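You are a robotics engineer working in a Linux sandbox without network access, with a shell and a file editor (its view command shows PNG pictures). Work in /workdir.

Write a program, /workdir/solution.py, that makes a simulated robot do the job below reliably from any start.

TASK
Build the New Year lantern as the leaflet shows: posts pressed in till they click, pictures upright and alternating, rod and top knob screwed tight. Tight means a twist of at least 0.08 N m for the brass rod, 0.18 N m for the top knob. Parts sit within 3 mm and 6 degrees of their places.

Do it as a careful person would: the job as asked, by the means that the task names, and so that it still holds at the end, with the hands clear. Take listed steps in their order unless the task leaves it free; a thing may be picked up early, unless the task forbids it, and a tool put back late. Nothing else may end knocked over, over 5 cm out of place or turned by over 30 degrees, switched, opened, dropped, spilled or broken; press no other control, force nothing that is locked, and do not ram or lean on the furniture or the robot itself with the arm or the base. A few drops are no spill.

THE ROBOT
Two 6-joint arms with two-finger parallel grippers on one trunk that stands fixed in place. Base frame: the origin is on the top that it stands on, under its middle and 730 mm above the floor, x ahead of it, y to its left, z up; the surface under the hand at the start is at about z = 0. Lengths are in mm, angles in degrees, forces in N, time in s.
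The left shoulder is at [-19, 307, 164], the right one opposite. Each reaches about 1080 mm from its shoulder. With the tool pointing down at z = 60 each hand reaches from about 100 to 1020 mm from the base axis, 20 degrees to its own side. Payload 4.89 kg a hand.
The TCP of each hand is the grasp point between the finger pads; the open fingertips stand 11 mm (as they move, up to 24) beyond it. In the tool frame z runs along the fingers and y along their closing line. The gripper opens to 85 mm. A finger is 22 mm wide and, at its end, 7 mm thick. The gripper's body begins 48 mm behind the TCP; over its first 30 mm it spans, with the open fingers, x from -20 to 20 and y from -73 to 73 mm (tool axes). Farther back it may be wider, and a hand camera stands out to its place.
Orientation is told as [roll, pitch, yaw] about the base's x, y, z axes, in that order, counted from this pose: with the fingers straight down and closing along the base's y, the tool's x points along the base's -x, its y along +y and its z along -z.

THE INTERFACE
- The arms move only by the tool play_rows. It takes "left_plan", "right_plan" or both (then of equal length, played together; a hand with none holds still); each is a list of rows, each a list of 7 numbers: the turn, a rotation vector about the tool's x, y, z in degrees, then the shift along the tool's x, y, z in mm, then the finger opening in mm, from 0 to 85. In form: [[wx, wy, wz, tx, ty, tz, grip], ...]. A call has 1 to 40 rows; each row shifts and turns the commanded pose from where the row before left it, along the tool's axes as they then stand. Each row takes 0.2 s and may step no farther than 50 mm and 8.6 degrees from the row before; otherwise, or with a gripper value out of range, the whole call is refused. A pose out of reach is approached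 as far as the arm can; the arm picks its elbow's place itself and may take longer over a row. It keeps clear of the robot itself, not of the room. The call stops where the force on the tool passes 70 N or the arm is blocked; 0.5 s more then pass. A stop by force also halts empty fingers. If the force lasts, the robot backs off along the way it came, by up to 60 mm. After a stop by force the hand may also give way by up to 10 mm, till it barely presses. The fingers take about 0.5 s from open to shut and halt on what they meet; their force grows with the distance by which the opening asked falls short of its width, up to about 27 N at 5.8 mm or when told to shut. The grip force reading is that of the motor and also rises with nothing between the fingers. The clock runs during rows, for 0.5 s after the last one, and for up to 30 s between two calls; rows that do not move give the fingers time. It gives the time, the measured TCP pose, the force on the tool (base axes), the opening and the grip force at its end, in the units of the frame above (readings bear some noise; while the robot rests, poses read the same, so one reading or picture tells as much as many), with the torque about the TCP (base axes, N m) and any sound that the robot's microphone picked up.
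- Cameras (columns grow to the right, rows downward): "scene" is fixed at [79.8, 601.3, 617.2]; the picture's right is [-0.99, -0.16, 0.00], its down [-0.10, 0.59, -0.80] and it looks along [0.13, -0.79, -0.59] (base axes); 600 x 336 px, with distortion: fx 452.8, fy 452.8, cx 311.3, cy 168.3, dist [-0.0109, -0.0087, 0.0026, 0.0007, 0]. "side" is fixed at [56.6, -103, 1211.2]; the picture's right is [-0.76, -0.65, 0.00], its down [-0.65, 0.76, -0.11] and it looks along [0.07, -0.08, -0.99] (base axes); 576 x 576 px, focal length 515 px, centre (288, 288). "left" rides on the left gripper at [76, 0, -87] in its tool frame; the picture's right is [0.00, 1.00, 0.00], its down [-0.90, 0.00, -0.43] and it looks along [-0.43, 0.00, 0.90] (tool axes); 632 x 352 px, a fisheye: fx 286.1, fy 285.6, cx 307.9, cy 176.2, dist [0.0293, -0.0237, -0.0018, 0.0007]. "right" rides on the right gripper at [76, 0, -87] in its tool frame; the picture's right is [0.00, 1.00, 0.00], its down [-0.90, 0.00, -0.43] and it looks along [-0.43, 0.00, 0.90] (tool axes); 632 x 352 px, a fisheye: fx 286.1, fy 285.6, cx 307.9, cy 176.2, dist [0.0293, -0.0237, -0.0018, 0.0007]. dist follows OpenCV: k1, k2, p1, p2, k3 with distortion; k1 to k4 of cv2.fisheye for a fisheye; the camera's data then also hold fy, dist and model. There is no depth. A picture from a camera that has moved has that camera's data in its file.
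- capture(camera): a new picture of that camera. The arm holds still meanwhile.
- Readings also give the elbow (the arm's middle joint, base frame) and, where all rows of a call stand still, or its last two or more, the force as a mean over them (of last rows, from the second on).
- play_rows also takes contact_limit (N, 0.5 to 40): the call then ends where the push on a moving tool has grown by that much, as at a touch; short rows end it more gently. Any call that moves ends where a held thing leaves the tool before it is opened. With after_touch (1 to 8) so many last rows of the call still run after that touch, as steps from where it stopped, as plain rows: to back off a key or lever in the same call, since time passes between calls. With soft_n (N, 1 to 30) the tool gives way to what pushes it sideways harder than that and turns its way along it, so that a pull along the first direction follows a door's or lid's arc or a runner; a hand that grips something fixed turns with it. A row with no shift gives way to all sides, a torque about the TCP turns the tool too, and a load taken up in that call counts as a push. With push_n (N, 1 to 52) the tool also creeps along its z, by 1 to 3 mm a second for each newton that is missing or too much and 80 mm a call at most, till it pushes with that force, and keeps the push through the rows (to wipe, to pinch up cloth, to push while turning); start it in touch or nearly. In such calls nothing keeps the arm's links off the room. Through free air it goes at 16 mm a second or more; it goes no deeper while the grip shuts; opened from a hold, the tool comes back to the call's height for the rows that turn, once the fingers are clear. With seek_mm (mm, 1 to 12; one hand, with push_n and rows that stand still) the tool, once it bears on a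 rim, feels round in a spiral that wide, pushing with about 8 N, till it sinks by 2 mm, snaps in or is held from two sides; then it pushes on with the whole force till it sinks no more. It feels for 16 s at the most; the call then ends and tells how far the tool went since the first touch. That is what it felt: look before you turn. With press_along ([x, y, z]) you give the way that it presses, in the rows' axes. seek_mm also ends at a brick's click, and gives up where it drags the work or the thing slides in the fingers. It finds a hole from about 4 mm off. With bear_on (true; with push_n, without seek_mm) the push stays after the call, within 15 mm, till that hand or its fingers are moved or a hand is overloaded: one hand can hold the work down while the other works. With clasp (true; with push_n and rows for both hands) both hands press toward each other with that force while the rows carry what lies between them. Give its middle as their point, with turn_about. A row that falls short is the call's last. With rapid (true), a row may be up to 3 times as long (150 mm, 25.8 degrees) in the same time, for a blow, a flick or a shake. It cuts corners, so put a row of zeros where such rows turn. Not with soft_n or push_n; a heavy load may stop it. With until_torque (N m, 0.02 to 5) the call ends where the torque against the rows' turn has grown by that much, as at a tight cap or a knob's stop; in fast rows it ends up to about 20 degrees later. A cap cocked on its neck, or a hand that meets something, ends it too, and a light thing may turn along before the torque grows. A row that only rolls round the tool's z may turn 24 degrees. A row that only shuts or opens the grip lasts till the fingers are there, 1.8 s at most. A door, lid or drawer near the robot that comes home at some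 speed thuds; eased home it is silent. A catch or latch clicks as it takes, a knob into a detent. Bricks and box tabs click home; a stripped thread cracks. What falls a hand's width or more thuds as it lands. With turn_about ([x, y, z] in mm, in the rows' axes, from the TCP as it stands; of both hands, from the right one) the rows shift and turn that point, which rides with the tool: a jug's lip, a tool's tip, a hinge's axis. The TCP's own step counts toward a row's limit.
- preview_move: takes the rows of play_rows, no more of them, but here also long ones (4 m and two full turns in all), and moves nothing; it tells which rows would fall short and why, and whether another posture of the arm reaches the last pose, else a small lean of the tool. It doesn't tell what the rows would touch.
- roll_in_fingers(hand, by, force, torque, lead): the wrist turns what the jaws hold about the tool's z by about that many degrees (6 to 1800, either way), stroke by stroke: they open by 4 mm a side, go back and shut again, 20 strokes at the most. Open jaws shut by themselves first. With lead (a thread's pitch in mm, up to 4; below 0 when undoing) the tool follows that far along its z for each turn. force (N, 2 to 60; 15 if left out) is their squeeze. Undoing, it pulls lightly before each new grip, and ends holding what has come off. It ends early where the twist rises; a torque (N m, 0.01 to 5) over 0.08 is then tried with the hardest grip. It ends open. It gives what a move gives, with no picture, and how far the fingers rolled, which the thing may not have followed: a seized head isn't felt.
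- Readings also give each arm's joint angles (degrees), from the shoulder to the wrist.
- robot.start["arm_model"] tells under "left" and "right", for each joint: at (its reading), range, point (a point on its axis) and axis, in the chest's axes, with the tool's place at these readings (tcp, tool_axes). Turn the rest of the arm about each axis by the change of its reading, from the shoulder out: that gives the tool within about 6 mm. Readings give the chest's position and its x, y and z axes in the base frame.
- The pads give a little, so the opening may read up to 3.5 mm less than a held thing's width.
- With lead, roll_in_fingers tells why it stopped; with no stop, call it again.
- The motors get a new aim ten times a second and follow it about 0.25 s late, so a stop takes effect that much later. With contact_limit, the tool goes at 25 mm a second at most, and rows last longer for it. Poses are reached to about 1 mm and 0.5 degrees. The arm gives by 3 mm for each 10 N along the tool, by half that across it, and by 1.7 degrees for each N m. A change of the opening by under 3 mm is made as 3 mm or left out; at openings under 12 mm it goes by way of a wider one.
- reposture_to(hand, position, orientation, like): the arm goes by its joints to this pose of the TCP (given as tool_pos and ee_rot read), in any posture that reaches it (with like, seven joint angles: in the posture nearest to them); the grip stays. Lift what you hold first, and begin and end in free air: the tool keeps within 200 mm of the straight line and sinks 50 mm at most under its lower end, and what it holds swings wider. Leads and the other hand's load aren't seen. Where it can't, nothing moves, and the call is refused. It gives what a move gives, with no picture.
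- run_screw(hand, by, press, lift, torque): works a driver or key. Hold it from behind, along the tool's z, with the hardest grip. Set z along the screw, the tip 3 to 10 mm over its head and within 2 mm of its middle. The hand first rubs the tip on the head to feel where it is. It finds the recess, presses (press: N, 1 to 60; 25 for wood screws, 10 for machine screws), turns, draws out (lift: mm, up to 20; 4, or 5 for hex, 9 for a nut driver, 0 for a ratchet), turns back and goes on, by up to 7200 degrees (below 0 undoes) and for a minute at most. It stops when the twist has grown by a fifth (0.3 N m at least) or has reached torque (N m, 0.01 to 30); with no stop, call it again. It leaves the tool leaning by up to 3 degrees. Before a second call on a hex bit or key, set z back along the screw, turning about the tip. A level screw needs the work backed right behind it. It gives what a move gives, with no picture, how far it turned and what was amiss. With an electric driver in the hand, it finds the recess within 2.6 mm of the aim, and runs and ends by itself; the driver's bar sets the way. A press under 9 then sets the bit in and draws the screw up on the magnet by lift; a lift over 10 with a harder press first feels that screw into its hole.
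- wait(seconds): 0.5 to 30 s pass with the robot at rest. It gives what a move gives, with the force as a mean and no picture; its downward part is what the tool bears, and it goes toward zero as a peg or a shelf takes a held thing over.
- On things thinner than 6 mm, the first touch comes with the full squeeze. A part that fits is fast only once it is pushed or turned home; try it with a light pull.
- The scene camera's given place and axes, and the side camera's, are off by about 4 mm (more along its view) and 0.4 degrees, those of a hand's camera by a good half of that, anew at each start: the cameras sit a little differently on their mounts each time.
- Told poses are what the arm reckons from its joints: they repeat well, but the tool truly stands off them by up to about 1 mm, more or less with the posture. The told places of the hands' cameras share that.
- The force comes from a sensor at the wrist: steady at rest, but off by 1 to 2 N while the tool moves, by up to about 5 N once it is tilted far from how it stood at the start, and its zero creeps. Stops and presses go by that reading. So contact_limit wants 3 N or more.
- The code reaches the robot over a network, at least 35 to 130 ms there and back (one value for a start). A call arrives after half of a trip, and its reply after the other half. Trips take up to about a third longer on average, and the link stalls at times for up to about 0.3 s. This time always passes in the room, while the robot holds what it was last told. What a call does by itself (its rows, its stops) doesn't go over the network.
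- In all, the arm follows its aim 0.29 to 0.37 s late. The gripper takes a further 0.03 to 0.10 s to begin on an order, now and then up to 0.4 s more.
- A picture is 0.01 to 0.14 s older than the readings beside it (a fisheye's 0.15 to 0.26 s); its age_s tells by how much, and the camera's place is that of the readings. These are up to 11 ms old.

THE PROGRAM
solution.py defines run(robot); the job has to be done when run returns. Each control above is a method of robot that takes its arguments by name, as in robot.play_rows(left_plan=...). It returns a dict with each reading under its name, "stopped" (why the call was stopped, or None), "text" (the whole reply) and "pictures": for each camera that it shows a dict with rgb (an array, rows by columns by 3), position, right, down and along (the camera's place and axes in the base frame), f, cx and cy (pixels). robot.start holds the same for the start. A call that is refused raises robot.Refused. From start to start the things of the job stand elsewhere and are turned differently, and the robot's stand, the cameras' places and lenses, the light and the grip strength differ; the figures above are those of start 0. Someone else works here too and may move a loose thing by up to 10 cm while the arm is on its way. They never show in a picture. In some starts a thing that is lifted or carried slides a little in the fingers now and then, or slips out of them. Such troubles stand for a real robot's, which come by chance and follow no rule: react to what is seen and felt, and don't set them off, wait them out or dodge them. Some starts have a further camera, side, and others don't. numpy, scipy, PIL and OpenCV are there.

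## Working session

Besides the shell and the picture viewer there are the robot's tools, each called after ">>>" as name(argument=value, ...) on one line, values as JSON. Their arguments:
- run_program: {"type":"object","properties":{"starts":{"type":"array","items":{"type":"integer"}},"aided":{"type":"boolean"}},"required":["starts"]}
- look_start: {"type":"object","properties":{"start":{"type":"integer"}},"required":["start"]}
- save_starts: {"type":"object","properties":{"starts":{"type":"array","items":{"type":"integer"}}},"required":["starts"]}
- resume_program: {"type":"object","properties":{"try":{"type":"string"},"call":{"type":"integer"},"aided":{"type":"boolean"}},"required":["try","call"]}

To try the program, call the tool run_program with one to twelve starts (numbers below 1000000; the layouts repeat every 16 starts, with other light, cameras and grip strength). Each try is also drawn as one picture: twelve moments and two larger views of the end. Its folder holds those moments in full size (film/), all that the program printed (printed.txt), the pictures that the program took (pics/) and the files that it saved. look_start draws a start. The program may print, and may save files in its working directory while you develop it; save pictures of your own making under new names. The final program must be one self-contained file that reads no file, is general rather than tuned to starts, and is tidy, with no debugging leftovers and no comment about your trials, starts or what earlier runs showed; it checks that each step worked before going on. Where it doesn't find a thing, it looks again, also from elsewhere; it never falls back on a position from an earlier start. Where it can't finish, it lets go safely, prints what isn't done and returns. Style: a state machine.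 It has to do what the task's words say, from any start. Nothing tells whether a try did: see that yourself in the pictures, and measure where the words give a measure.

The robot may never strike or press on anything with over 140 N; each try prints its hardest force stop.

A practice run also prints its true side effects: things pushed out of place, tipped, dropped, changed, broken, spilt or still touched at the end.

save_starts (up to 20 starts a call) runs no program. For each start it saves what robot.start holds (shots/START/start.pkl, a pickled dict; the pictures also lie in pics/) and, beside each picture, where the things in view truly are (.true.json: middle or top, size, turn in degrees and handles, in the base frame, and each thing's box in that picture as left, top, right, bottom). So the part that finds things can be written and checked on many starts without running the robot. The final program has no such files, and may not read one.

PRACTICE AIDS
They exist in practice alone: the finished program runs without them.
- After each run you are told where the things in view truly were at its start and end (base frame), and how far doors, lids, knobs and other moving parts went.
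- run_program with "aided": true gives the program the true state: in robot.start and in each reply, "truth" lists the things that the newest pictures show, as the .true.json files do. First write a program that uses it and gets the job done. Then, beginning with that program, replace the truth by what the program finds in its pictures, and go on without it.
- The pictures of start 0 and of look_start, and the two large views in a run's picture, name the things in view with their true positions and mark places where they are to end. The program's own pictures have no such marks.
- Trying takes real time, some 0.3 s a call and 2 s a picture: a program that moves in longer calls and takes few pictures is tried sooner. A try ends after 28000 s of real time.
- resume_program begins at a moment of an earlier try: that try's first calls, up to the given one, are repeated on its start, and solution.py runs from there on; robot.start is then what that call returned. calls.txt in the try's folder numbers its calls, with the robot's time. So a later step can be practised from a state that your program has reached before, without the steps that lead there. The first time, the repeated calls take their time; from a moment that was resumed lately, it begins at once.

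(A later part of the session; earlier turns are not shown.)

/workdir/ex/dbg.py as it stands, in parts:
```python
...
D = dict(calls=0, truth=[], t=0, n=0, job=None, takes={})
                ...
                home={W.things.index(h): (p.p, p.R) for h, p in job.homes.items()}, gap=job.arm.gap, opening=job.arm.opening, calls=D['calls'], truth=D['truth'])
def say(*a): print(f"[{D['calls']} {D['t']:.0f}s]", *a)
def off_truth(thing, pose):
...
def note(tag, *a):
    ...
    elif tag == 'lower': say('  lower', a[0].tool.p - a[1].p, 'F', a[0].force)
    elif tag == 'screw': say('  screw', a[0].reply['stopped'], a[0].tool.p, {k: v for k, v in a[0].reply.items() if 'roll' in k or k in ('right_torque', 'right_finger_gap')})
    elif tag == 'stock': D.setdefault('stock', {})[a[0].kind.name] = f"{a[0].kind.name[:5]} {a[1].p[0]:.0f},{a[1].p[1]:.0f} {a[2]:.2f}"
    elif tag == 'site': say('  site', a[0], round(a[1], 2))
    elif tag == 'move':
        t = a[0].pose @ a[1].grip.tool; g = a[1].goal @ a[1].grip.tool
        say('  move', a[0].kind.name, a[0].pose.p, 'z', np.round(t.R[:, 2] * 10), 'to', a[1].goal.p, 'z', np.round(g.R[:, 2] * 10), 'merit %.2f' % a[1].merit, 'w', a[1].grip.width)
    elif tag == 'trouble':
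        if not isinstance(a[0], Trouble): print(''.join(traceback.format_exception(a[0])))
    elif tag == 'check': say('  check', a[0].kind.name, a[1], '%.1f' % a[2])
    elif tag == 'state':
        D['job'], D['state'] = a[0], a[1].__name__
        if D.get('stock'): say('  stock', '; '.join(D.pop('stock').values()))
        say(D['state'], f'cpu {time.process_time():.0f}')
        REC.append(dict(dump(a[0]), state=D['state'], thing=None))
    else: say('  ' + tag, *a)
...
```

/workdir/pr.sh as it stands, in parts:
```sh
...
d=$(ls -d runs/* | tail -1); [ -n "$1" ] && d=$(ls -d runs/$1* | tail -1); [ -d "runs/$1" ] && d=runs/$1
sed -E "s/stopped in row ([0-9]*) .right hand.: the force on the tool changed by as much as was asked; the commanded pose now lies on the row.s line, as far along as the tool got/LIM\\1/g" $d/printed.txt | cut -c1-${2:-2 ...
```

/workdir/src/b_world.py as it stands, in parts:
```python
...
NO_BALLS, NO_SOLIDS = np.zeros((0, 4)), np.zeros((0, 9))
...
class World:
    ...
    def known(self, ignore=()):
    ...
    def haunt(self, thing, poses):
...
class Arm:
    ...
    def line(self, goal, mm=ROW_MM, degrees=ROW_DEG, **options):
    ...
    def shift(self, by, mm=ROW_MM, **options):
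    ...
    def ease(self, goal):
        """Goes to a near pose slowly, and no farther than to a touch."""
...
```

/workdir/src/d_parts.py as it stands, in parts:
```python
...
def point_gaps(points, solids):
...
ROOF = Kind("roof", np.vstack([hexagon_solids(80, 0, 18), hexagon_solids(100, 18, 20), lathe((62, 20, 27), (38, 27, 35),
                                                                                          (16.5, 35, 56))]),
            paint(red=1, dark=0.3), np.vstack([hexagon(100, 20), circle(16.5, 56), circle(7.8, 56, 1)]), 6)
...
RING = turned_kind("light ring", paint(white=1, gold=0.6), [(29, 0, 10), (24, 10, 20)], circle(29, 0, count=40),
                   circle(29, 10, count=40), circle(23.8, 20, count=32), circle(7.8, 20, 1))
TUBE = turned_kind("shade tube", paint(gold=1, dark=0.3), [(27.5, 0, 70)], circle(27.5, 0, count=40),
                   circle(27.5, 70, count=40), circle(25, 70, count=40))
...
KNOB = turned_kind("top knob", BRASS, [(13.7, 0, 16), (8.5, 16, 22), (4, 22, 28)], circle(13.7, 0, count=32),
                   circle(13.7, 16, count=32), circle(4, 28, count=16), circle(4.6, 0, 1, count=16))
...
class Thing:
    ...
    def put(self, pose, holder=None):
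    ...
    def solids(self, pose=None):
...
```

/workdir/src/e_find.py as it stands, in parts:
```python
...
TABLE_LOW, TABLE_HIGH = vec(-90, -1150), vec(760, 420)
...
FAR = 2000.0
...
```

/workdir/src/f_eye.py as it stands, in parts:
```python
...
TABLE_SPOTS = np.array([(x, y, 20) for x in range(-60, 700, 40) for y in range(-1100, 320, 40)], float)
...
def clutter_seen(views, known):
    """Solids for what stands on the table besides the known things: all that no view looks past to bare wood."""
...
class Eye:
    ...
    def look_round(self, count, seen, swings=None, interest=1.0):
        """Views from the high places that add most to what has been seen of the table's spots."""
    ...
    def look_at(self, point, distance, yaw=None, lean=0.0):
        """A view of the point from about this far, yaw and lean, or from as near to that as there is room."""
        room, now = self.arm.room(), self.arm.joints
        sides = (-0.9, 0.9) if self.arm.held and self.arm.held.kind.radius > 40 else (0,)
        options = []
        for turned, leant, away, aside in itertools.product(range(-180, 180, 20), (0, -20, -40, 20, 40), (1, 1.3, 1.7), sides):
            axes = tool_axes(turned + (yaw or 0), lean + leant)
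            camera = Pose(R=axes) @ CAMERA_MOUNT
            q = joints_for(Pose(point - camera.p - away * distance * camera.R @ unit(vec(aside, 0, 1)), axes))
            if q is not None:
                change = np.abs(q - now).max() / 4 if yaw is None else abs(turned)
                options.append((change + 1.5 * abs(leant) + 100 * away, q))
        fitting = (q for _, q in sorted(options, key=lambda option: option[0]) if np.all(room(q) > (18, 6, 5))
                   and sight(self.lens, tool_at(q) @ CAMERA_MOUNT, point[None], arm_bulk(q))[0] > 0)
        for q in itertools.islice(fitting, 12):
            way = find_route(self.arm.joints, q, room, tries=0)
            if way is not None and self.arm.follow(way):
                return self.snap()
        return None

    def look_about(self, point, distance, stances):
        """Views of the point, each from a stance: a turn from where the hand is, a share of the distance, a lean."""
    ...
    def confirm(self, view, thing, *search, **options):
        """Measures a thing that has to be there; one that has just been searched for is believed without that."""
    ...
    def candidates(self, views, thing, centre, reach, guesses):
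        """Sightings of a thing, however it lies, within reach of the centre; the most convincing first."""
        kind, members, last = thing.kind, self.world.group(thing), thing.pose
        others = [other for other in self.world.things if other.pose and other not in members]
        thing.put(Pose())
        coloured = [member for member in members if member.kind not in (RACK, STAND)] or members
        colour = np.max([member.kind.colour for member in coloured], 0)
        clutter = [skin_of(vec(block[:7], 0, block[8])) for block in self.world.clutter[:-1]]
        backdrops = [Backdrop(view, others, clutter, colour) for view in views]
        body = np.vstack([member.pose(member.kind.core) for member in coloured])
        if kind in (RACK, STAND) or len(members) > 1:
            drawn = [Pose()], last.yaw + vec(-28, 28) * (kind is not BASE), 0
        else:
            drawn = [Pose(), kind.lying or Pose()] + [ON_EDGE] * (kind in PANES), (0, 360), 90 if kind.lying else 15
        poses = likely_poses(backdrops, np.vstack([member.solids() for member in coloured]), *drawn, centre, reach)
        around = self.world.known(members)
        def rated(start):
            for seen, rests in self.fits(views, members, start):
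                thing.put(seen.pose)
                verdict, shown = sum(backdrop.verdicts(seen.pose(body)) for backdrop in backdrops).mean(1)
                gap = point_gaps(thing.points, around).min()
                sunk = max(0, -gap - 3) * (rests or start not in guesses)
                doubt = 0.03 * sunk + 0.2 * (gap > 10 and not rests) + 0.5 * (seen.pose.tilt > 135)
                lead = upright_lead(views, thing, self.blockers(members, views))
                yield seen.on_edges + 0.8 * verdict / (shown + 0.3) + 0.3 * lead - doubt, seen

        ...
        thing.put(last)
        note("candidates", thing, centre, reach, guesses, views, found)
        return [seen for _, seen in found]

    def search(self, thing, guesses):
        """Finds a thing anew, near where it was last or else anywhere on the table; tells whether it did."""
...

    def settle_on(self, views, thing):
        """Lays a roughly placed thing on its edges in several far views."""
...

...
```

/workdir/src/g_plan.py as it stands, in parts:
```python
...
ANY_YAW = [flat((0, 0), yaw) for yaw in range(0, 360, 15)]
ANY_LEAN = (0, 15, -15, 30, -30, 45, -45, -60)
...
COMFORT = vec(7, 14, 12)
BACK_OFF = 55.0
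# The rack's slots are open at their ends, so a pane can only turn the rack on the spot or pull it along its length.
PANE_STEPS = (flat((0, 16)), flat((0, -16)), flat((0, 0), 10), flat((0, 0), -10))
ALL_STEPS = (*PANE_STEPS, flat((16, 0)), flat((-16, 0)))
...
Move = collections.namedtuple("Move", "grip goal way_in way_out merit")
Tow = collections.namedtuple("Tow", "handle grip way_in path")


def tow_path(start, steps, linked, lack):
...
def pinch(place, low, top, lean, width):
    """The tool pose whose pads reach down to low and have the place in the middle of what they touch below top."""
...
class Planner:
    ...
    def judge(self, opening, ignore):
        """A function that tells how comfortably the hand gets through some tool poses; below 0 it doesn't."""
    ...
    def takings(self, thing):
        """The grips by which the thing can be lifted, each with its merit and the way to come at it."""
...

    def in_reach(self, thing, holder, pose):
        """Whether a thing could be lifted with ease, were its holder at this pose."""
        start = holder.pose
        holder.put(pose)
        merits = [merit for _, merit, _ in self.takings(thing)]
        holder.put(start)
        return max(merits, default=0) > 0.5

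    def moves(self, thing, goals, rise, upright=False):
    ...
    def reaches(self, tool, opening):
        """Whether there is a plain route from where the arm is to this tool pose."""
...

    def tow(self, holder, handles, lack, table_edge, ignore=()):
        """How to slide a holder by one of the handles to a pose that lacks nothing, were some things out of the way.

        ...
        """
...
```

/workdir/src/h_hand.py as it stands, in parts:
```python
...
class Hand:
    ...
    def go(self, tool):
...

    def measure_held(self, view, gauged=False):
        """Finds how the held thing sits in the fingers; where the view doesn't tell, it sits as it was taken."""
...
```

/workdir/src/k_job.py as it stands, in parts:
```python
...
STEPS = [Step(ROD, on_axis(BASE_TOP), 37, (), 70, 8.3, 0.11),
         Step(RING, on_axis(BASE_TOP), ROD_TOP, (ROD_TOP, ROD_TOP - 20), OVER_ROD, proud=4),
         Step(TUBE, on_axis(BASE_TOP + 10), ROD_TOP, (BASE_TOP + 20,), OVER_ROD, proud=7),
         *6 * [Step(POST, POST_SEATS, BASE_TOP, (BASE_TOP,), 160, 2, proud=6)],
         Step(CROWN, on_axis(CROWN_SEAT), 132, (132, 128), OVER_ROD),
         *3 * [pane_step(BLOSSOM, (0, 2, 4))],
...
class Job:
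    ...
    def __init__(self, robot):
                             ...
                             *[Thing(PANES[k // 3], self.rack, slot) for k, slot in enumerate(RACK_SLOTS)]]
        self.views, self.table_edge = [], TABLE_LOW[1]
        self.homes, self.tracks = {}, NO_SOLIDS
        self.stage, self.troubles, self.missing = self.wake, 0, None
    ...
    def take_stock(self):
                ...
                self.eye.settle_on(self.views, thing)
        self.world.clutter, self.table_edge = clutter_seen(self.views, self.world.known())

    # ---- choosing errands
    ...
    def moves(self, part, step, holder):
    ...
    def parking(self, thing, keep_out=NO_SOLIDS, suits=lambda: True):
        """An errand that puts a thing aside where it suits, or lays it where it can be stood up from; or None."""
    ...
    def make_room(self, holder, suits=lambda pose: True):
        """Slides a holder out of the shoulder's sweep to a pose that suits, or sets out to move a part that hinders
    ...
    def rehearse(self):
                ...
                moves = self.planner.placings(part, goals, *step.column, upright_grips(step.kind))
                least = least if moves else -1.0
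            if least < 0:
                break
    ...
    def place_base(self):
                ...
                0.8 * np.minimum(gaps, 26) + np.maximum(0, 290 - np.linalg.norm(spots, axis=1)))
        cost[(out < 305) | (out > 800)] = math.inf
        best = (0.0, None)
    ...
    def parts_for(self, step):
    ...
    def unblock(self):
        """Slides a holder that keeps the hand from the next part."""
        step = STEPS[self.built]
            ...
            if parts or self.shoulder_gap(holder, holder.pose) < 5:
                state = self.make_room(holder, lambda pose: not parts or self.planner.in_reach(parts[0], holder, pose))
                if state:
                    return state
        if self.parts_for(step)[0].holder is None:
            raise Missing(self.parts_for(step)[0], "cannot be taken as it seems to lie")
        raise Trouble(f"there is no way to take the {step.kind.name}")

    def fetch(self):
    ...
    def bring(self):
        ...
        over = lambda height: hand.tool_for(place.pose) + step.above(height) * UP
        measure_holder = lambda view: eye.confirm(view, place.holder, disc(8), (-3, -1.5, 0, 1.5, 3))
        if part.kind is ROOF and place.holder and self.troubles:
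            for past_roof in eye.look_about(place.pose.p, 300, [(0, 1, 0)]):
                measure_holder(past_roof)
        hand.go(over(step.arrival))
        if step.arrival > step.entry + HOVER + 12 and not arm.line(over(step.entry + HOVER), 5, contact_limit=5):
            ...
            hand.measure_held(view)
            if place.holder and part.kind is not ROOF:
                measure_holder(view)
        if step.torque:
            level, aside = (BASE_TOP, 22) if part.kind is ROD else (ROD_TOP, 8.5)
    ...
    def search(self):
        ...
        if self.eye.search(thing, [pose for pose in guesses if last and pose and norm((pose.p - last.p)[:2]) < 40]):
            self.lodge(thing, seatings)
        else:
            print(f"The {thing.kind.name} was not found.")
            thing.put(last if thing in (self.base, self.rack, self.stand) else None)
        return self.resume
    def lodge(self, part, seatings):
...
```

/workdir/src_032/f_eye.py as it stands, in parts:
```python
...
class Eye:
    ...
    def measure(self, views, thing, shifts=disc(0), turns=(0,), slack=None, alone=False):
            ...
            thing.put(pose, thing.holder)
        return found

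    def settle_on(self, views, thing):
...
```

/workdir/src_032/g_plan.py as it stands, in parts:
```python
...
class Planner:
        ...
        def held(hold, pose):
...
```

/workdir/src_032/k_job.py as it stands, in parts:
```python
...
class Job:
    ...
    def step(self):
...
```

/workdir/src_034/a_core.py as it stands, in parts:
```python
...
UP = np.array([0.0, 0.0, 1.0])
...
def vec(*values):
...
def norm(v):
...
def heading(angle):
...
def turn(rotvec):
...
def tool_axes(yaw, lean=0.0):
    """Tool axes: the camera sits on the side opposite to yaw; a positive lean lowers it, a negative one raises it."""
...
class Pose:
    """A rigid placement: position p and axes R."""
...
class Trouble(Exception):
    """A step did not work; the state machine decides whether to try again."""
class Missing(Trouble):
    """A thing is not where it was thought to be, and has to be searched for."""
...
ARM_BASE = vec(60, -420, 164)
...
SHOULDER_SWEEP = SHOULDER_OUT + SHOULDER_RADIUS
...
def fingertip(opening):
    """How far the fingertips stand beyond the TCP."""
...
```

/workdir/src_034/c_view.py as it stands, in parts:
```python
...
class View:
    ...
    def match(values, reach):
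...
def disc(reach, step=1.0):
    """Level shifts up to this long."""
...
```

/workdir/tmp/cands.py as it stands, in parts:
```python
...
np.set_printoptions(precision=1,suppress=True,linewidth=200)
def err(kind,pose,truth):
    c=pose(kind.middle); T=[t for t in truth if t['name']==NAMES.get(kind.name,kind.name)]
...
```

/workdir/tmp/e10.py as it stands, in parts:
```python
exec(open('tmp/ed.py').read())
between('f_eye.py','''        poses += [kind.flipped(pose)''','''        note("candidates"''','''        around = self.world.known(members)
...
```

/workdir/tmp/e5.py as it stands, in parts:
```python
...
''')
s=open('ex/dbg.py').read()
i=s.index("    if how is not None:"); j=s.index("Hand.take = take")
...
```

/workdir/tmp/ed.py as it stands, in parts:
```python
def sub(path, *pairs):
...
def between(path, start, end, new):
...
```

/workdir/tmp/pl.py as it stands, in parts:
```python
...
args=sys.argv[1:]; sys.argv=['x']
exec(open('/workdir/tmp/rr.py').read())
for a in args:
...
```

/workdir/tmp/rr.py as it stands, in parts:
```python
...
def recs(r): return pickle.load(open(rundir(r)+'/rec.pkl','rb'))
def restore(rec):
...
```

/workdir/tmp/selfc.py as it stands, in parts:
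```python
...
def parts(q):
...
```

```bash
cd /workdir; cp -r src src_035; python - <<'E'
exec(open('tmp/ed.py').read())
sub('src/f_eye.py',
'''        """Sightings of a thing, however it lies, within reach of the centre; the most convincing first."""''',
'''        """Sightings of a thing, however it lies, within reach of the centre, with their merits; the best first."""''',
'''for block in self.world.clutter[:-1]]''','''for block in self.world.clutter[:-1] if last]''',
'''                doubt = 0.03 * sunk + 0.2 * (gap > 10 and not rests) + 0.5 * (seen.pose.tilt > 135)
''','''                unseen = seen.tone is None and len(members) == 1
                doubt = 0.03 * sunk + 0.2 * (gap > 10 and not rests) + 0.5 * (seen.pose.tilt > 135 or unseen)
''',
'''        return [seen for _, seen in found]
''','''        return found
''')
between('src/f_eye.py','    def search(self, thing, guesses):','    def settle_on','''    def finds(self, thing, guesses):
        """Poses of a thing that hold up from close by, with their merits: near where it was last, then anywhere."""
        kind, last, covered = thing.kind, thing.pose, np.zeros(len(TABLE_SPOTS))
        centre = (last(kind.middle) if last else ARM_BASE) * (1, 1, 0)
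        sides, views = ((0, 1, 0), (110, 1, -15), (220, 1, 0)), []
        self.world.haunt(thing, guesses)
        for reach in (230, 450, FAR) if last else (FAR, FAR):
            thing.put(last)
            near = 0.02 + (np.linalg.norm(TABLE_SPOTS - centre, axis=1) < reach)
            views += self.look_about(centre, 380, sides) if reach < 300 else self.look_round(5, covered, None, near)
            leads = []
            for merit, far in self.candidates(views, thing, centre, reach, guesses) if views else ():
                if all(norm(far.pose(kind.middle) - other.pose(kind.middle)) > 40 for _, other in leads):
                    leads += [(merit, far)] * (far.tone is None or far.tone > 0.2)
            self.world.haunt(thing, [far.pose for _, far in leads[:3]])
            for merit, seen in leads[:2]:
                middle = seen.pose(kind.middle)
                thing.put(seen.pose)
                close = self.look_about(middle, 200 + kind.radius, sides)
                if len(close) > 1:
                    near_by = [seen.pose] + [guess for guess in guesses if norm(guess(kind.middle) - middle) < 60]
                    merit, seen = self.candidates(close, thing, middle, 40, near_by)[0]
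                if seen.good and seen.on_edges > 0.4:
                    yield merit, seen.pose

    def search(self, thing, guesses):
        """Finds a thing anew, and looks on while the best find leaves a doubt; tells whether it found it."""
        best = (0.7, None)
        for find in self.finds(thing, guesses):
            best = max(best, find, key=lambda pair: pair[0])
            if best[0] > 0.95:
                break
        thing.put(best[1])
        thing.just_found = best[1] is not None
        return thing.just_found

''')
sub('src/g_plan.py',
'''Tow = collections.namedtuple("Tow", "handle grip way_in path")
''','''Tow = collections.namedtuple("Tow", "handle grip way_in path")
Shove = collections.namedtuple("Shove", "tool way_in stroke way_out")
''',
'''BACK_OFF = 55.0
''','''BACK_OFF = 55.0
SHOVE = 60.0
''',
'''    def in_reach(self, thing, holder, pose):
        """Whether a thing could be lifted with ease, were its holder at this pose."""
        start = holder.pose
        holder.put(pose)
        merits = [merit for _, merit, _ in self.takings(thing)]
        holder.put(start)
        return max(merits, default=0) > 0.5
''','''    def access(self, thing, other, pose):
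        """The merit of the best way to lift a thing, were some loose thing at this pose; below 0 there is none."""
        start = other.pose
        other.put(pose)
        merits = [merit for _, merit, _ in self.takings(thing)]
        other.put(start)
        return max(merits, default=-1.0)
''',
'''    def tow(self, holder, handles''','''    def shove(self, thing):
        """How the shut fingertips push a thing over the table to where it is better taken, or None."""
        pose, points, others = thing.pose, thing.points, self.world.solids([thing])
        middle, ways = pose(thing.kind.middle), []
        for way in map(heading, range(0, 360, 20)):
            gaps = [point_gaps(points + share * SHOVE * way, others).min() for share in (0, 0.2, 0.5, 1, 1.3)]
            if min(gaps) > min(gaps[0], 3) - 3:
                ways.append((self.access(thing, thing, pose + SHOVE * way) + min(gaps[-1], 60) / 100, way))
        low, coming, pushing = max(1.0, middle[2] - 8), self.judge(0, ()), self.judge(0, [thing])
        for _, way in sorted(ways, key=lambda pair: -pair[0]):
            behind, options = 18 - ((points - middle) @ way).min(), []
            stroke = (SHOVE + 9) * way
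            for place, lean in itertools.product(ANY_YAW, ANY_LEAN):
                tool = pinch(place + middle * (1, 1, 0) - behind * way, low, low + 10, lean, 0)
                merit, way_in = self.way(tool, coming, 10)
                if merit >= 0:
                    end, way_out = self.way(tool + stroke, pushing, 10)
                    merit = min(merit, end, pushing([tool + share * stroke for share in (0.25, 0.5, 0.75)]))
                    options += [(merit, Shove(tool, way_in, stroke, way_out))] * (merit >= 0)
            for _, shove in sorted(options, key=lambda option: -option[0])[:4]:
                if self.reaches(shove.tool + BACK_OFF * shove.way_in, 0):
                    return shove
        return None

    def tow(self, holder, handles''')
sub('src/h_hand.py','''    def measure_held(self''','''    def shove(self, thing, shove):
        """Pushes a thing over the table with the shut fingertips."""
        arm = self.arm
        arm.opening = 0.0
        self.go(shove.tool + BACK_OFF * shove.way_in)
        arm.ease(shove.tool)
        arm.line(shove.tool + shove.stroke, 5, contact_limit=6)
        thing.put(thing.pose + arm.tool.p - shove.tool.p)
        arm.shift(BACK_OFF * shove.way_out, 12)

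    def measure_held(self''')
sub('src/k_job.py',
'''        self.views, self.table_edge = [], TABLE_LOW[1]
''','''        self.views, self.surveyed, self.table_edge = [], NO_SOLIDS, TABLE_LOW[1]
''',
'''        self.world.clutter, self.table_edge = clutter_seen(self.views, self.world.known())
''','''        self.find_clutter(self.world.known())

    def find_clutter(self, surveyed):
        """Takes all that the first views show on the table, besides these solids, as being in the way."""
        self.surveyed = surveyed
        self.world.clutter, self.table_edge = clutter_seen(self.views, surveyed)
''',
'''                least = least if moves else -1.0
''','''                walled_in = self.planner.access(part, self.base, self.base.pose) < 0 <= \\
                    self.planner.access(part, self.base, None)
                least = min(least, 0.05 if walled_in else 2.0) if moves else -1.0
''',
'''cost[(out < 305) | (out > 800)] = math.inf''','''cost[(out < SHOULDER_SWEEP + ROOF.radius + 8) | (out > 800)] = math.inf''',
'''        """Slides a holder that keeps the hand from the next part."""''',
'''        """Slides a holder that keeps the hand from the next part, or pushes that part to a better place."""''',
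'''lambda pose: not parts or self.planner.in_reach(parts[0], holder, pose))''',
'''lambda pose: not parts or self.planner.access(parts[0], holder, pose) > 0.5)''',
'''        if self.parts_for(step)[0].holder is None:
            raise Missing(self.parts_for(step)[0], "cannot be taken as it seems to lie")
        raise Trouble(f"there is no way to take the {step.kind.name}")
''','''        part = next((part for part in self.parts_for(step) if part.holder is None), None)
        if part is None:
            raise Trouble(f"there is no way to take the {step.kind.name}")
        shove, part.just_found = part.just_found and self.planner.shove(part), False
        if shove:
            self.hand.shove(part, shove)
        raise Missing(part, "had to be pushed aside" if shove else "cannot be taken as it seems to lie")
''',
'''        measure_holder = lambda view: eye.confirm(view, place.holder, disc(8), (-3, -1.5, 0, 1.5, 3))
        if part.kind is ROOF and place.holder and self.troubles:
            for past_roof in eye.look_about(place.pose.p, 300, [(0, 1, 0)]):
                measure_holder(past_roof)
''','''        if place.holder is self.base and part.kind.radius > 27 and self.troubles:
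            for past_part in eye.look_about(place.pose.p, 300, [(0, 1, 0)]):
                eye.confirm(past_part, self.base, disc(12), range(-6, 7, 2))
''',
'''            if place.holder and part.kind is not ROOF:
                measure_holder(view)
''','''            if place.holder is self.base and part.kind is not ROOF:
                eye.confirm(view, self.base, disc(2), slack=vec(1, 1, 0, 0, 0, 1))
            elif place.holder in (self.rack, self.stand):
                eye.confirm(view, place.holder, disc(8), (-3, -1.5, 0, 1.5, 3))
''',
'''            self.lodge(thing, seatings)
        else:''','''            self.lodge(thing, seatings)
            if not last:
                self.find_clutter(np.vstack([self.surveyed, thing.solids()]))
        else:''')
sub('src/f_eye.py','self.arm.held.kind.radius > 40','self.arm.held.kind.radius > 27')
sub('ex/dbg.py','''def say(*a): print(f"[{D['calls']} {D['t']:.0f}s]", *a)''','''LOGF = open('log.txt', 'w')
def say(*a): print(f"[{D['calls']} {D['t']:.0f}s]", *a, file=LOGF, flush=True)''',
'''        if not isinstance(a[0], Trouble): print(''.join(traceback.format_exception(a[0])))''','''        say('Trouble:', a[0])
        if not isinstance(a[0], Trouble): say(''.join(traceback.format_exception(a[0])))''')
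E
grep -n "in_reach" src/*.py tmp/mock.py; sed -i 's|\$d/printed.txt|$( [ -f $d/log.txt ] \&\& echo $d/log.txt \|\| echo $d/printed.txt)|' pr.sh; cat pr.sh | tail -1; cat tmp/mock.py; python tmp/cands.py 035_start21:426:432; grep -h "see base" runs/035_start*/printed.txt | wc -l
```

```text
src/g_plan.py:202:    def in_reach(self, thing, holder, pose):
src/k_job.py:375:                state = self.make_room(holder, lambda pose: not parts or self.planner.in_reach(parts[0], holder, pose))
sed -E "s/stopped in row ([0-9]*) .right hand.: the force on the tool changed by as much as was asked; the commanded pose now lies on the row.s line, as far along as the tool got/LIM\\1/g" $( [ -f $d/log.txt ] && echo $d/log.txt || echo $d/printed.txt) | cut -c1-${2:-260}; echo $d; tail -1 $d/calls.txt
exec(open('/workdir/tmp/off.py').read())
import traceback
class Mock:
    Refused=KeyError
    def __init__(s,job,q,ql):
        s.job=job; s.q=vec(q); s.tool=tool_at(s.q); s.ql=ql; s.gap=85.; s.t=0; s.calls=0; s.start=job.arm.robot.start; s.width=0; s.worst=vec(99,99,99)
    def reply(s,stopped=None,text=''):
        e=Rotation.from_matrix(s.tool.R@TOOL_DOWN).as_euler('xyz',degrees=True)
        return {'right_tool_pos':s.tool.p,'right_ee_rot':e,'right_joint angles':s.q,'left_joint angles':s.ql,'right_finger_gap':s.gap,'right_contact_force':[0,0,0],'stopped':stopped,'text':text,'t':s.t}
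    def play_rows(s,right_plan,**o):
        s.calls+=1; s.t+=0.5
        for r in right_plan:
            assert norm(r[:3])<=8.6 and norm(r[3:6])<=50,r
            s.tool=s.tool@Pose(r[3:6],turn(r[:3])); s.t+=0.2; q=joints_for(s.tool)
            if q is None: print('   !! unreachable',np.round(s.tool.p))
            else: s.q=q
            if r[6]>s.width: s.width=0
            s.gap=max(r[6],s.width)
        return s.reply(text='heard: snap' if 'contact_limit' in o else '')
    def roll_in_fingers(s,**k):
        s.gap=s.width+8; s.tool=s.tool-8*UP; s.q=joints_for(s.tool); return s.reply('the twist rose to the torque asked for')
def mocked(s):
    job,P=stock(s); m=Mock(job,vec(np.clip(P[0]['q'][0],-160,40),P[-1]['q'][1:]*0+(-5,0,80,75,90,0)),P[-1]['ql']); job.arm.robot=m; job.arm.reply=m.reply(); job.arm.aim=job.arm.tool
    job.eye.snap=lambda *a:1
    job.eye.measure=lambda *a,**k:True
    job.eye.calibrate=lambda base: job.eye.look_about(base.pose((0, 0, BASE_TOP)), 190, ((0, 1, 0), (80, 1.6, 0), (160, 1, -20), (240, 1, 0), (240, 1.2, -55), (300, 1.05, 25), (40, 1.2, -50)))
    f0=job.arm.set_fingers; c0=job.hand.close_on
    def close_on(thing,grip,way): m.next=grip.width; c0(thing,grip,way)
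    def set_fingers(o):
        if getattr(m,'next',0): m.width,m.next=m.next,0
        f0(o)
    job.hand.gauge=lambda p:None; job.hand.close_on=close_on; job.arm.set_fingers=set_fingers
    return job,m
def mock(s,verbose=False,until=None,hook=None):
    job,m=mocked(s)
    state=job.clear_rack; t0=time.process_time(); out=[]; LOG.clear(); base0=job.base.pose; rack0=job.rack.pose; n=0; img=None
    while state and n<400:
        n+=1; t=time.process_time(); name=state.__name__; verbose and print(name,flush=True); r0=job.rack.pose; s0=job.stand.pose
        try: state=state()
        except Trouble as e:
            out.append(f'TROUBLE in {name}: {e}')
            if verbose: traceback.print_exc()
            break
        dt=time.process_time()-t
        if state==job.fetch:
            e=job.errand; out.append(f'{e.part.kind.name[:2]}{e.move.merit*10:.0f}' if e.place.holder is job.base else f'PARK:{e.part.kind.name[:4]}>{e.place.holder.kind.name if e.place.holder else "table"}{e.move.merit*10:.0f}')
        if job.rack.pose is not r0: out.append(f'rack{np.round(job.rack.pose.gap_to(rack0))}')
        if job.stand.pose is not s0: out.append(f'stand')
        if name=='calibrate': out.append(f'base{np.round(job.base.pose.gap_to(base0))}'); img=mapimg(job,str(s))
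        if dt>8: out.append(f'({name} {dt:.0f}s)')
        if hook: state=hook(job,state,m,out) or state
        if until and job.built>=until: break
    if job.astray(): out.append('ASTRAY')
    print(s,f'cpu {time.process_time()-t0:.0f} robot {m.t:.0f} calls {m.calls}',' '.join(out),flush=True)
    return job,(img if img is not None else mapimg(job,str(s)))
if sys.argv[1:] and sys.argv[0].endswith('mock.py'):
    for s in map(int,sys.argv[1:]): cv2.imwrite(f'/workdir/tmp/map{s}.png',mock(s)[1])
21:426 top kno R2000 old[?] 0.48 q0.80 ? | 0.35 q0.70 ? | 0.27 q0.75 ? 1s
21:432 top kno R40 old[?] 0.61 q0.70 ? | 0.57 q1.00 ? | 0.35 q0.71 ? 1s
471Traceback (most recent call last):
  File "<stdin>", line 2, in <module>
  File "<string>", line 2, in sub
FileNotFoundError: [Errno 2] No such file or directory: '/workdir/src/src/f_eye.py'
```

```bash
cd /workdir; cat tmp/ed.py; d=$(ls -dt /tmp/bash_jobs.$UID/* | sed -n 2p); ls $d; grep -l "def finds" /tmp/bash_jobs.$UID/*/* 2>/dev/null | head
```

```text
def sub(path, *pairs):
    p='/workdir/src/'+path; s=open(p).read()
    for a,b in zip(pairs[::2],pairs[1::2]):
        assert s.count(a)==1, (path, s.count(a), a[:80])
        s=s.replace(a,b)
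    open(p,'w').write(s)
def between(path, start, end, new):
    p='/workdir/src/'+path; s=open(p).read()
    assert s.count(start)==1,(path,start,s.count(start)); i=s.index(start); j=len(s) if end is None else s.index(end,i+1)
    open(p,'w').write(s[:i]+new+s[j:])
__pycache__
ex
lib0.py
mk.sh
mk2.sh
mk3.sh
mkr.sh
pics
pr.sh
runs
shots
solution.py
src
src_032
src_034
src_035
src_old
start0
tmp
```

```bash
cd /workdir; sed -i "s|p='/workdir/src/'+path|p='/workdir/'+('' if '/' in path else 'src/')+path|" tmp/ed.py; python - <<'E'
exec(open('tmp/ed.py').read())
sub('src/f_eye.py',
'''        """Sightings of a thing, however it lies, within reach of the centre; the most convincing first."""''',
'''        """Sightings of a thing, however it lies, within reach of the centre, with their merits; the best first."""''',
'''for block in self.world.clutter[:-1]]''','''for block in self.world.clutter[:-1] if last]''',
'''                doubt = 0.03 * sunk + 0.2 * (gap > 10 and not rests) + 0.5 * (seen.pose.tilt > 135)
''','''                unseen = seen.tone is None and len(members) == 1
                doubt = 0.03 * sunk + 0.2 * (gap > 10 and not rests) + 0.5 * (seen.pose.tilt > 135 or unseen)
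''',
'''        return [seen for _, seen in found]
''','''        return found
''')
between('src/f_eye.py','    def search(self, thing, guesses):','    def settle_on','''    def finds(self, thing, guesses):
        """Poses of a thing that hold up from close by, with their merits: near where it was last, then anywhere."""
        kind, last, covered = thing.kind, thing.pose, np.zeros(len(TABLE_SPOTS))
        centre = (last(kind.middle) if last else ARM_BASE) * (1, 1, 0)
        sides, views = ((0, 1, 0), (110, 1, -15), (220, 1, 0)), []
        self.world.haunt(thing, guesses)
        for reach in (230, 450, FAR) if last else (FAR, FAR):
            thing.put(last)
            near = 0.02 + (np.linalg.norm(TABLE_SPOTS - centre, axis=1) < reach)
            views += self.look_about(centre, 380, sides) if reach < 300 else self.look_round(5, covered, None, near)
            leads = []
            for merit, far in self.candidates(views, thing, centre, reach, guesses) if views else ():
                if all(norm(far.pose(kind.middle) - other.pose(kind.middle)) > 40 for _, other in leads):
                    leads += [(merit, far)] * (far.tone is None or far.tone > 0.2)
            self.world.haunt(thing, [far.pose for _, far in leads[:3]])
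            for merit, seen in leads[:2]:
                middle = seen.pose(kind.middle)
                thing.put(seen.pose)
                close = self.look_about(middle, 200 + kind.radius, sides)
                if len(close) > 1:
                    near_by = [seen.pose] + [guess for guess in guesses if norm(guess(kind.middle) - middle) < 60]
                    merit, seen = self.candidates(close, thing, middle, 40, near_by)[0]
                if seen.good and seen.on_edges > 0.4:
                    yield merit, seen.pose

    def search(self, thing, guesses):
        """Finds a thing anew, and looks on while the best find leaves a doubt; tells whether it found it."""
        best = (0.7, None)
        for find in self.finds(thing, guesses):
            best = max(best, find, key=lambda pair: pair[0])
            if best[0] > 0.95:
                break
        thing.put(best[1])
        thing.just_found = best[1] is not None
        return thing.just_found

''')
sub('src/g_plan.py',
'''Tow = collections.namedtuple("Tow", "handle grip way_in path")
''','''Tow = collections.namedtuple("Tow", "handle grip way_in path")
Shove = collections.namedtuple("Shove", "tool way_in stroke way_out")
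''',
'''BACK_OFF = 55.0
''','''BACK_OFF = 55.0
SHOVE = 60.0
''',
'''    def in_reach(self, thing, holder, pose):
        """Whether a thing could be lifted with ease, were its holder at this pose."""
        start = holder.pose
        holder.put(pose)
        merits = [merit for _, merit, _ in self.takings(thing)]
        holder.put(start)
        return max(merits, default=0) > 0.5
''','''    def access(self, thing, other, pose):
        """The merit of the best way to lift a thing, were some loose thing at this pose; below 0 there is none."""
        start = other.pose
        other.put(pose)
        merits = [merit for _, merit, _ in self.takings(thing)]
        other.put(start)
        return max(merits, default=-1.0)
''',
'''    def tow(self, holder, handles''','''    def shove(self, thing):
        """How the shut fingertips push a thing over the table to where it is better taken, or None."""
        pose, points, others = thing.pose, thing.points, self.world.solids([thing])
        middle, ways = pose(thing.kind.middle), []
        for way in map(heading, range(0, 360, 20)):
            gaps = [point_gaps(points + share * SHOVE * way, others).min() for share in (0, 0.2, 0.5, 1, 1.3)]
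            if min(gaps) > min(gaps[0], 3) - 3:
                ways.append((self.access(thing, thing, pose + SHOVE * way) + min(gaps[-1], 60) / 100, way))
        low, coming, pushing = max(1.0, middle[2] - 8), self.judge(0, ()), self.judge(0, [thing])
        for _, way in sorted(ways, key=lambda pair: -pair[0]):
            behind, options = 18 - ((points - middle) @ way).min(), []
            stroke = (SHOVE + 9) * way
            for place, lean in itertools.product(ANY_YAW, ANY_LEAN):
                tool = pinch(place + middle * (1, 1, 0) - behind * way, low, low + 10, lean, 0)
                merit, way_in = self.way(tool, coming, 10)
                if merit >= 0:
                    end, way_out = self.way(tool + stroke, pushing, 10)
                    merit = min(merit, end, pushing([tool + share * stroke for share in (0.25, 0.5, 0.75)]))
                    options += [(merit, Shove(tool, way_in, stroke, way_out))] * (merit >= 0)
            for _, shove in sorted(options, key=lambda option: -option[0])[:4]:
                if self.reaches(shove.tool + BACK_OFF * shove.way_in, 0):
                    return shove
        return None

    def tow(self, holder, handles''')
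sub('src/h_hand.py','''    def measure_held(self''','''    def shove(self, thing, shove):
        """Pushes a thing over the table with the shut fingertips."""
        arm = self.arm
        arm.opening = 0.0
        self.go(shove.tool + BACK_OFF * shove.way_in)
        arm.ease(shove.tool)
        arm.line(shove.tool + shove.stroke, 5, contact_limit=6)
        thing.put(thing.pose + (arm.tool.p - shove.tool.p) * (1, 1, 0))
        arm.shift(BACK_OFF * shove.way_out, 12)

    def measure_held(self''')
sub('src/k_job.py',
'''        self.views, self.table_edge = [], TABLE_LOW[1]
''','''        self.views, self.surveyed, self.table_edge = [], NO_SOLIDS, TABLE_LOW[1]
''',
'''        self.world.clutter, self.table_edge = clutter_seen(self.views, self.world.known())
''','''        self.find_clutter(self.world.known())

    def find_clutter(self, surveyed):
        """Takes all that the first views show on the table, besides these solids, as being in the way."""
        self.surveyed = surveyed
        self.world.clutter, self.table_edge = clutter_seen(self.views, surveyed)
''',
'''                least = least if moves else -1.0
''','''                beside, alone = (self.planner.access(part, self.base, pose) for pose in (self.base.pose, None))
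                least = min(least, 0.05 if beside < 0 <= alone else 2.0) if moves else -1.0
''',
'''cost[(out < 305) | (out > 800)] = math.inf''','''cost[(out < SHOULDER_SWEEP + ROOF.radius + 8) | (out > 800)] = math.inf''',
'''        """Slides a holder that keeps the hand from the next part."""''',
'''        """Slides a holder that keeps the hand from the next part, or pushes that part to a better place."""''',
'''                state = self.make_room(holder, lambda pose: not parts or self.planner.in_reach(parts[0], holder, pose))''',
'''                state = self.make_room(holder, lambda at: not parts or self.planner.access(parts[0], holder, at) > 0.5)''',
'''        if self.parts_for(step)[0].holder is None:
            raise Missing(self.parts_for(step)[0], "cannot be taken as it seems to lie")
        raise Trouble(f"there is no way to take the {step.kind.name}")
''','''        part = next((part for part in self.parts_for(step) if part.holder is None), None)
        if part is None:
            raise Trouble(f"there is no way to take the {step.kind.name}")
        shove, part.just_found = part.just_found and self.planner.shove(part), False
        if shove:
            self.hand.shove(part, shove)
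        raise Missing(part, "had to be pushed aside" if shove else "cannot be taken as it seems to lie")
''',
'''        measure_holder = lambda view: eye.confirm(view, place.holder, disc(8), (-3, -1.5, 0, 1.5, 3))
        if part.kind is ROOF and place.holder and self.troubles:
            for past_roof in eye.look_about(place.pose.p, 300, [(0, 1, 0)]):
                measure_holder(past_roof)
''','''        if place.holder is self.base and part.kind.radius > 27 and self.troubles:
            for past_part in eye.look_about(place.pose.p, 300, [(0, 1, 0)]):
                eye.confirm(past_part, self.base, disc(12), range(-6, 7, 2))
''',
'''            if place.holder and part.kind is not ROOF:
                measure_holder(view)
''','''            if place.holder is self.base and part.kind is not ROOF:
                eye.confirm(view, self.base, disc(2), slack=vec(1, 1, 0, 0, 0, 1))
            elif place.holder in (self.rack, self.stand):
                eye.confirm(view, place.holder, disc(8), (-3, -1.5, 0, 1.5, 3))
''',
'''            self.lodge(thing, seatings)
        else:''','''            self.lodge(thing, seatings)
            if not last:
                self.find_clutter(np.vstack([self.surveyed, thing.solids()]))
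        else:''')
sub('src/f_eye.py','self.arm.held.kind.radius > 40','self.arm.held.kind.radius > 27')
sub('ex/dbg.py','''def say(*a): print(f"[{D['calls']} {D['t']:.0f}s]", *a)''','''LOGF = open('log.txt', 'w')
def say(*a): print(f"[{D['calls']} {D['t']:.0f}s]", *a, file=LOGF, flush=True)''',
'''        if not isinstance(a[0], Trouble): print(''.join(traceback.format_exception(a[0])))''','''        say('Trouble:', a[0])
        if not isinstance(a[0], Trouble): say(''.join(traceback.format_exception(a[0])))''')
E
sed -i 's/def err(kind,pose,truth):/def err(kind,pose,truth):\n    if kind is KNOB: return str(pose(kind.middle).round())/' tmp/cands.py
python tmp/cands.py 035_start21:426:432
python - <<'E'
import re,glob,numpy as np,collections
S=collections.defaultdict(list)
for f in glob.glob('/workdir/runs/03[345]_start*/printed.txt'):
    st=kind=None
    for l in open(f):
        m=re.match(r'\[\d+ \d+s\] (\w+) cpu',l)
        if m: st=m[1]
        m=re.search(r'  move (.*?) \[',l)
        if m: kind=m[1]
        m=re.search(r'see base (ok|NO) q (\S+).*moved \[(.*?)\] (\S+) err \[(.*?)\]',l)
        if m and st=='bring':
            mv=np.array(m[3].split(),float)[:2]; e=np.array(m[5].split(),float)[:2]
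            S[kind].append((np.linalg.norm(mv),abs(float(m[4])),np.linalg.norm(e),np.linalg.norm(e-mv)))
for k,v in S.items():
    v=np.array(v); print(k,len(v),'moved',np.percentile(v[:,0],[50,90,100]).round(1),'turn',np.percentile(v[:,1],[90,100]).round(1),'err after',np.percentile(v[:,2],[50,90,100]).round(1),'before',np.percentile(v[:,3],[50,90,100]).round(1))
E
```

```text
21:426 top kno R2000 old[[ 250. -240.   -0.]] 1.06 q0.77 [  68. -787.   14.] | 0.90 q0.79 [  68. -787.   14.] | 0.74 q0.46 [200. 303.  26.] 2s
21:432 top kno R40 old[[ 254. -234.    1.]] 0.57 q1.00 [ 255. -230.    3.] | 0.35 q0.71 [ 260. -229.   11.] | 0.25 q0.54 [ 259. -231.   14.] 1s
rod 27 moved [0.4 0.7 1.1] turn [0.1 0.4] err after [0.6 1.  1.4] before [0.5 1.  1.3]
light ring 28 moved [1.5 2.7 4.1] turn [0.5 5.7] err after [1.4 2.6 8.4] before [0.9 1.6 6.1]
shade tube 27 moved [1.1 5.5 7.2] turn [2.5 2.7] err after [ 1.5  3.2 12.6] before [0.9 1.3 5.8]
post 140 moved [0.6 1.3 2.1] turn [0.5 1.5] err after [0.7 1.3 2.1] before [0.8 1.4 1.8]
crown 22 moved [0.7 1.  1.5] turn [0.9 0.9] err after [0.7 1.2 1.5] before [0.6 0.9 1.6]
blossom pane 66 moved [0.5 1.  1.7] turn [0.3 0.5] err after [0.7 1.4 1.8] before [0.6 1.1 1.7]
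bamboo pane 61 moved [0.5 0.9 1.2] turn [0.3 0.9] err after [0.6 1.  1.5] before [0.6 1.3 1.8]
jade ring 20 moved [0.4 0.8 1.3] turn [0.2 0.5] err after [0.9 1.6 1.9] before [0.8 1.5 1.8]
top knob 16 moved [0.5 0.9 1.3] turn [0.2 0.2] err after [1.1 1.5 1.6] before [0.9 1.5 1.8]
roof 2 moved [1.6 1.7 1.7] turn [0.2 0.2] err after [1.1 1.4 1.4] before [0.9 1.2 1.2]
```

```bash
cd /workdir; python - <<'E'
exec(open('tmp/ed.py').read())
sub('k_job.py','''            if place.holder is self.base and part.kind is not ROOF:
                eye.confirm(view, self.base, disc(2), slack=vec(1, 1, 0, 0, 0, 1))
            elif place.holder in (self.rack, self.stand):
                eye.confirm(view, place.holder, disc(8), (-3, -1.5, 0, 1.5, 3))
''','''            if place.holder and part.kind is not ROOF:
                before = place.holder.pose
                eye.confirm(view, place.holder, disc(8), (-3, -1.5, 0, 1.5, 3))
                if part.kind in (RING, TUBE):  # they hide so much of the base that the view only shows it is there
                    self.base.put(before)
''')
E
python - <<'E'
import sys; sys.argv=['x']
exec(open('/workdir/tmp/rr.py').read())
R=[x for x in recs('035_start17') if x['state']=='unblock' and x['thing'] is None]
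job=restore(R[0]); kn=job.loose[KNOB]
t=time.time(); s=job.planner.shove(kn); print(time.time()-t, s and (s.tool.p,s.tool.R[:,2],s.stroke,s.way_in))
if s:
    kn.put(kn.pose+s.stroke*60/69); print(job.planner.access(kn,kn,kn.pose)); e=job.parking(kn,suits=lambda: any(m.merit > .3 for m in job.moves(kn, STEPS[-1], job.base))); print(e and (e.place.pose.p,e.place.pose.tilt,e.move.merit))
E
(seq 0 15 | xargs -P2 -I{} sh -c 'python tmp/snap.py {} > tmp/snap{}.log 2>&1' &) ; sed -n 100,215p src/a_core.py
```

```text
1.6119132041931152 None
def flat(xy, yaw=0.0, z=0.0):
    return Pose(vec(xy[:2], z), yawed(yaw))


class Trouble(Exception):
    """A step did not work; the state machine decides whether to try again."""


class Missing(Trouble):
    """A thing is not where it was thought to be, and has to be searched for."""

    def __init__(self, thing, how="is not where it was"):
        super().__init__(f"the {thing.kind.name} {how}")
        self.thing = thing


# ---------------------------------------------------------------- the arm's shape

ARM_BASE = vec(60, -420, 164)
SHOULDER_OUT, FOREARM_IN, WRIST_OUT = 138.0, 131.0, 127.0
UPPER_ARM, FOREARM, WRIST_LINK, HAND = 425.0, 392.0, 100.0, 242.0
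SIDE_OFFSET = SHOULDER_OUT - FOREARM_IN + WRIST_OUT
JOINT_LOW = vec(-165, -90, 0, 8, -60, 28, -171)
JOINT_HIGH = vec(165, 100, 0, 156, 265, 143, 171)
SHOULDER_RADIUS = 84.0
SHOULDER_SWEEP = SHOULDER_OUT + SHOULDER_RADIUS


def chain(q):
    """Shoulder, elbow (both ends) and wrist points of the right arm, and its tool pose."""
    swing, lift, _, bend, nod, sway, roll = np.radians(q)
    ahead = vec(math.cos(swing), math.sin(swing), 0)
    left = vec(-ahead[1], ahead[0], 0)
    along = lambda angle: math.sin(angle) * ahead + math.cos(angle) * UP
    shoulder = ARM_BASE + SHOULDER_OUT * left
    elbow = shoulder + UPPER_ARM * along(lift)
    inner_elbow = elbow - FOREARM_IN * left
    wrist1 = inner_elbow + FOREARM * along(lift + bend)
    wrist2 = wrist1 + WRIST_OUT * left
    link = along(lift + bend - nod + math.pi / 2)
    wrist3 = wrist2 + WRIST_LINK * link
    z = left * math.cos(sway) - along(lift + bend - nod) * math.sin(sway)
    x = -link * math.cos(roll) - np.cross(z, link) * math.sin(roll)
    tool = Pose(wrist3 + HAND * z, np.stack([x, np.cross(z, x), z], 1))
    return (shoulder, elbow, inner_elbow, wrist1, wrist2, wrist3), tool


def tool_at(q):
    return chain(q)[1]


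def joints_for(tool):
    """The right arm's joint angles, elbow up and facing its work, or None where it can't reach."""
    z = tool.R[:, 2]
    wrist = tool.p - HAND * z - ARM_BASE
    out = math.hypot(wrist[0], wrist[1])
    if out < SIDE_OFFSET + 15:
        return None
    swing = bearing(wrist) - math.degrees(math.asin(SIDE_OFFSET / out))
    ahead, left = heading(swing), heading(swing + 90)
    link = unit(np.cross(z, left))
    reach, rise = (wrist - WRIST_LINK * link) @ ahead, (wrist - WRIST_LINK * link)[2]
    cosine = (reach ** 2 + rise ** 2 - UPPER_ARM ** 2 - FOREARM ** 2) / (2 * UPPER_ARM * FOREARM)
    if abs(cosine) > 1:
        return None
    bend = math.acos(cosine)
    lift = math.atan2(reach, rise) - math.atan2(FOREARM * math.sin(bend), UPPER_ARM + FOREARM * cosine)
    nod = lift + bend - math.atan2(-link[2], link @ ahead)
    sway = math.acos(np.clip(z @ left, -1, 1))
    roll = math.atan2(tool.R[:, 0] @ np.cross(link, z), -tool.R[:, 0] @ link)
    q = vec(wrap(swing), np.degrees([lift, 0, bend, nod, sway, roll]))
    return q if np.all(q >= JOINT_LOW) and np.all(q <= JOINT_HIGH) else None


def fingertip(opening):
    """How far the fingertips stand beyond the TCP."""
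    return 11 + 57 * (math.sqrt(1 - ((opening / 2 - 5) / 57) ** 2) - 0.753)


def beads(a, b, radius, count):
    return np.c_[np.linspace(a, b, count), np.linspace(*np.broadcast_to(radius, 2), count)]


HAND_BODY = np.array([[0, -10, -68, 20], [0, 10, -68, 20], [0, -24, -88, 20], [0, 24, -88, 20], [0, 0, -120, 42],
                      [82, 0, -101, 24], [55, 0, -115, 13], [-44, -7, -96, 16], [-44, 7, -96, 16],
                      [-44, 0, -111, 21], [0, 0, -160, 48], [0, 0, -195, 52]], float)


def hand_balls(opening):
    """Balls (x, y, z, radius) that cover the gripper and its camera, in the tool frame."""
    tip, half = fingertip(opening), opening / 2
    parts = [HAND_BODY]
    for side, edge in itertools.product((-1, 1), (-1, 1)):
        crank = vec(6 * edge, side * (56 + opening / 7), -62 - opening * 0.29)
        parts.append(beads((5 * edge, side * (half + 6), tip - 6), (5 * edge, side * (half + 6), tip - 33), 6, 4))
        parts.append(beads((11 * edge, side * (half + 7), tip - 45), (11 * edge, side * 13, -80), 8, 4))
        parts.append(beads((6 * edge, side * (half + 24), tip - 47), crank, 9, 4))
    return np.vstack(parts)


def arm_balls(points):
    shoulder, elbow, inner_elbow, wrist1, wrist2, wrist3 = points
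    return np.vstack([beads(ARM_BASE, shoulder, SHOULDER_RADIUS, 5), beads(shoulder, elbow, SHOULDER_RADIUS, 9)[1:],
                      beads(inner_elbow, wrist1, (78, 62), 8), beads(wrist1, wrist2, 62, 4)[1:],
                      beads(wrist2, wrist3, 62, 3)[1:]])


def placed(pose, balls):
    return np.c_[pose(balls[:, :3]), balls[:, 3]]


def ball_gap(a, b):
    return float((np.linalg.norm(a[:, None, :3] - b[None, :, :3], axis=2) - a[:, 3:] - b[:, 3]).min())
```

```bash
cd /workdir; grep -n "def tool_axes" -A6 src/a_core.py; python - <<'E'
import sys; sys.argv=['x']
exec(open('/workdir/tmp/rr.py').read())
R=[x for x in recs('035_start17') if x['state']=='unblock' and x['thing'] is None]
job=restore(R[0]); kn=job.loose[KNOB]; pl=job.planner
mid=kn.pose(KNOB.middle); others=job.world.solids([kn]); points=kn.points
coming,pushing=pl.judge(0,()),pl.judge(0,[kn])
rng=np.random.default_rng(0)
for a in range(0,360,20):
    way=heading(a)
    gaps = [point_gaps(points + share * SHOVE * way, others).min() for share in (0, 0.2, 0.5, 1, 1.3)]
    if not min(gaps) > min(gaps[0], 3) - 3: continue
    ok=[];n1=0
    for k in range(1500):
        ld,tilt,roll=rng.uniform(0,360),rng.uniform(0,70),rng.uniform(0,360)
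        Rm=turn(tilt*heading(ld))@tool_axes(roll)
        tip=mid*(1,1,0)-(18-((points-mid)@way).min())*way+10*UP
        tool=Pose(tip-Rm[:,2]*(fingertip(0)-6),Rm)
        m,wi=pl.way(tool,coming,10)
        if m>=0:
            n1+=1
            e,_=pl.way(tool+45*way,pushing,10)
            if e>=0: ok.append((round(min(m,e),2),np.round(Rm[:,2]*10),round(Rm[2,1],2)))
    print(a,np.round(gaps),n1,len(ok),sorted(ok,key=lambda o:-o[0])[:2])
E
```

```text
59:def tool_axes(yaw, lean=0.0):
60-    """Tool axes: the camera sits on the side opposite to yaw; a positive lean lowers it, a negative one raises it."""
61-    return yawed(yaw) @ turn([0, -lean, 0]) @ TOOL_DOWN
62-
63-
64-class Pose:
65-    """A rigid placement: position p and axes R."""
60 [16.  8.  1.  1.  5.] 37 3 [(np.float64(1.25), array([ 0.,  8., -6.]), np.float64(-0.81)), (np.float64(1.24), array([ 0.,  8., -5.]), np.float64(0.84))]
80 [16. 12.  6. 16. 27.] 40 2 [(np.float64(0.79), array([ 0.,  9., -5.]), np.float64(0.75)), (np.float64(0.61), array([ 1.,  8., -5.]), np.float64(-0.09))]
100 [16. 16. 15. 30. 45.] 35 4 [(np.float64(1.23), array([-1.,  8., -5.]), np.float64(0.84)), (np.float64(1.23), array([-0.,  9., -5.]), np.float64(-0.79))]
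120 [16. 20. 25. 43. 50.] 24 3 [(np.float64(1.22), array([-1.,  8., -5.]), np.float64(-0.84)), (np.float64(0.59), array([ 1.,  8., -5.]), np.float64(-0.11))]
140 [16. 23. 34. 56. 59.] 5 1 [(np.float64(0.19), array([ 1.,  9., -5.]), np.float64(-0.64))]
160 [16. 26. 41. 67. 82.] 0 0 []
180 [16. 27. 45. 74. 92.] 0 0 []
200 [16. 28. 45. 75. 93.] 0 0 []
220 [16. 26. 42. 68. 84.] 0 0 []
240 [16. 24. 35. 55. 67.] 11 2 [(np.float64(0.26), array([ 1., -9., -5.]), np.float64(-0.64)), (np.float64(0.19), array([-1., -8., -6.]), np.float64(0.72))]
260 [16. 20. 27. 37. 45.] 41 1 [(np.float64(0.29), array([ 1., -8., -6.]), np.float64(-0.63))]
280 [16. 16. 17. 17. 22.] 69 2 [(np.float64(1.24), array([ 2., -8., -6.]), np.float64(-0.37)), (np.float64(0.65), array([ 1., -7., -7.]), np.float64(-0.67))]
```

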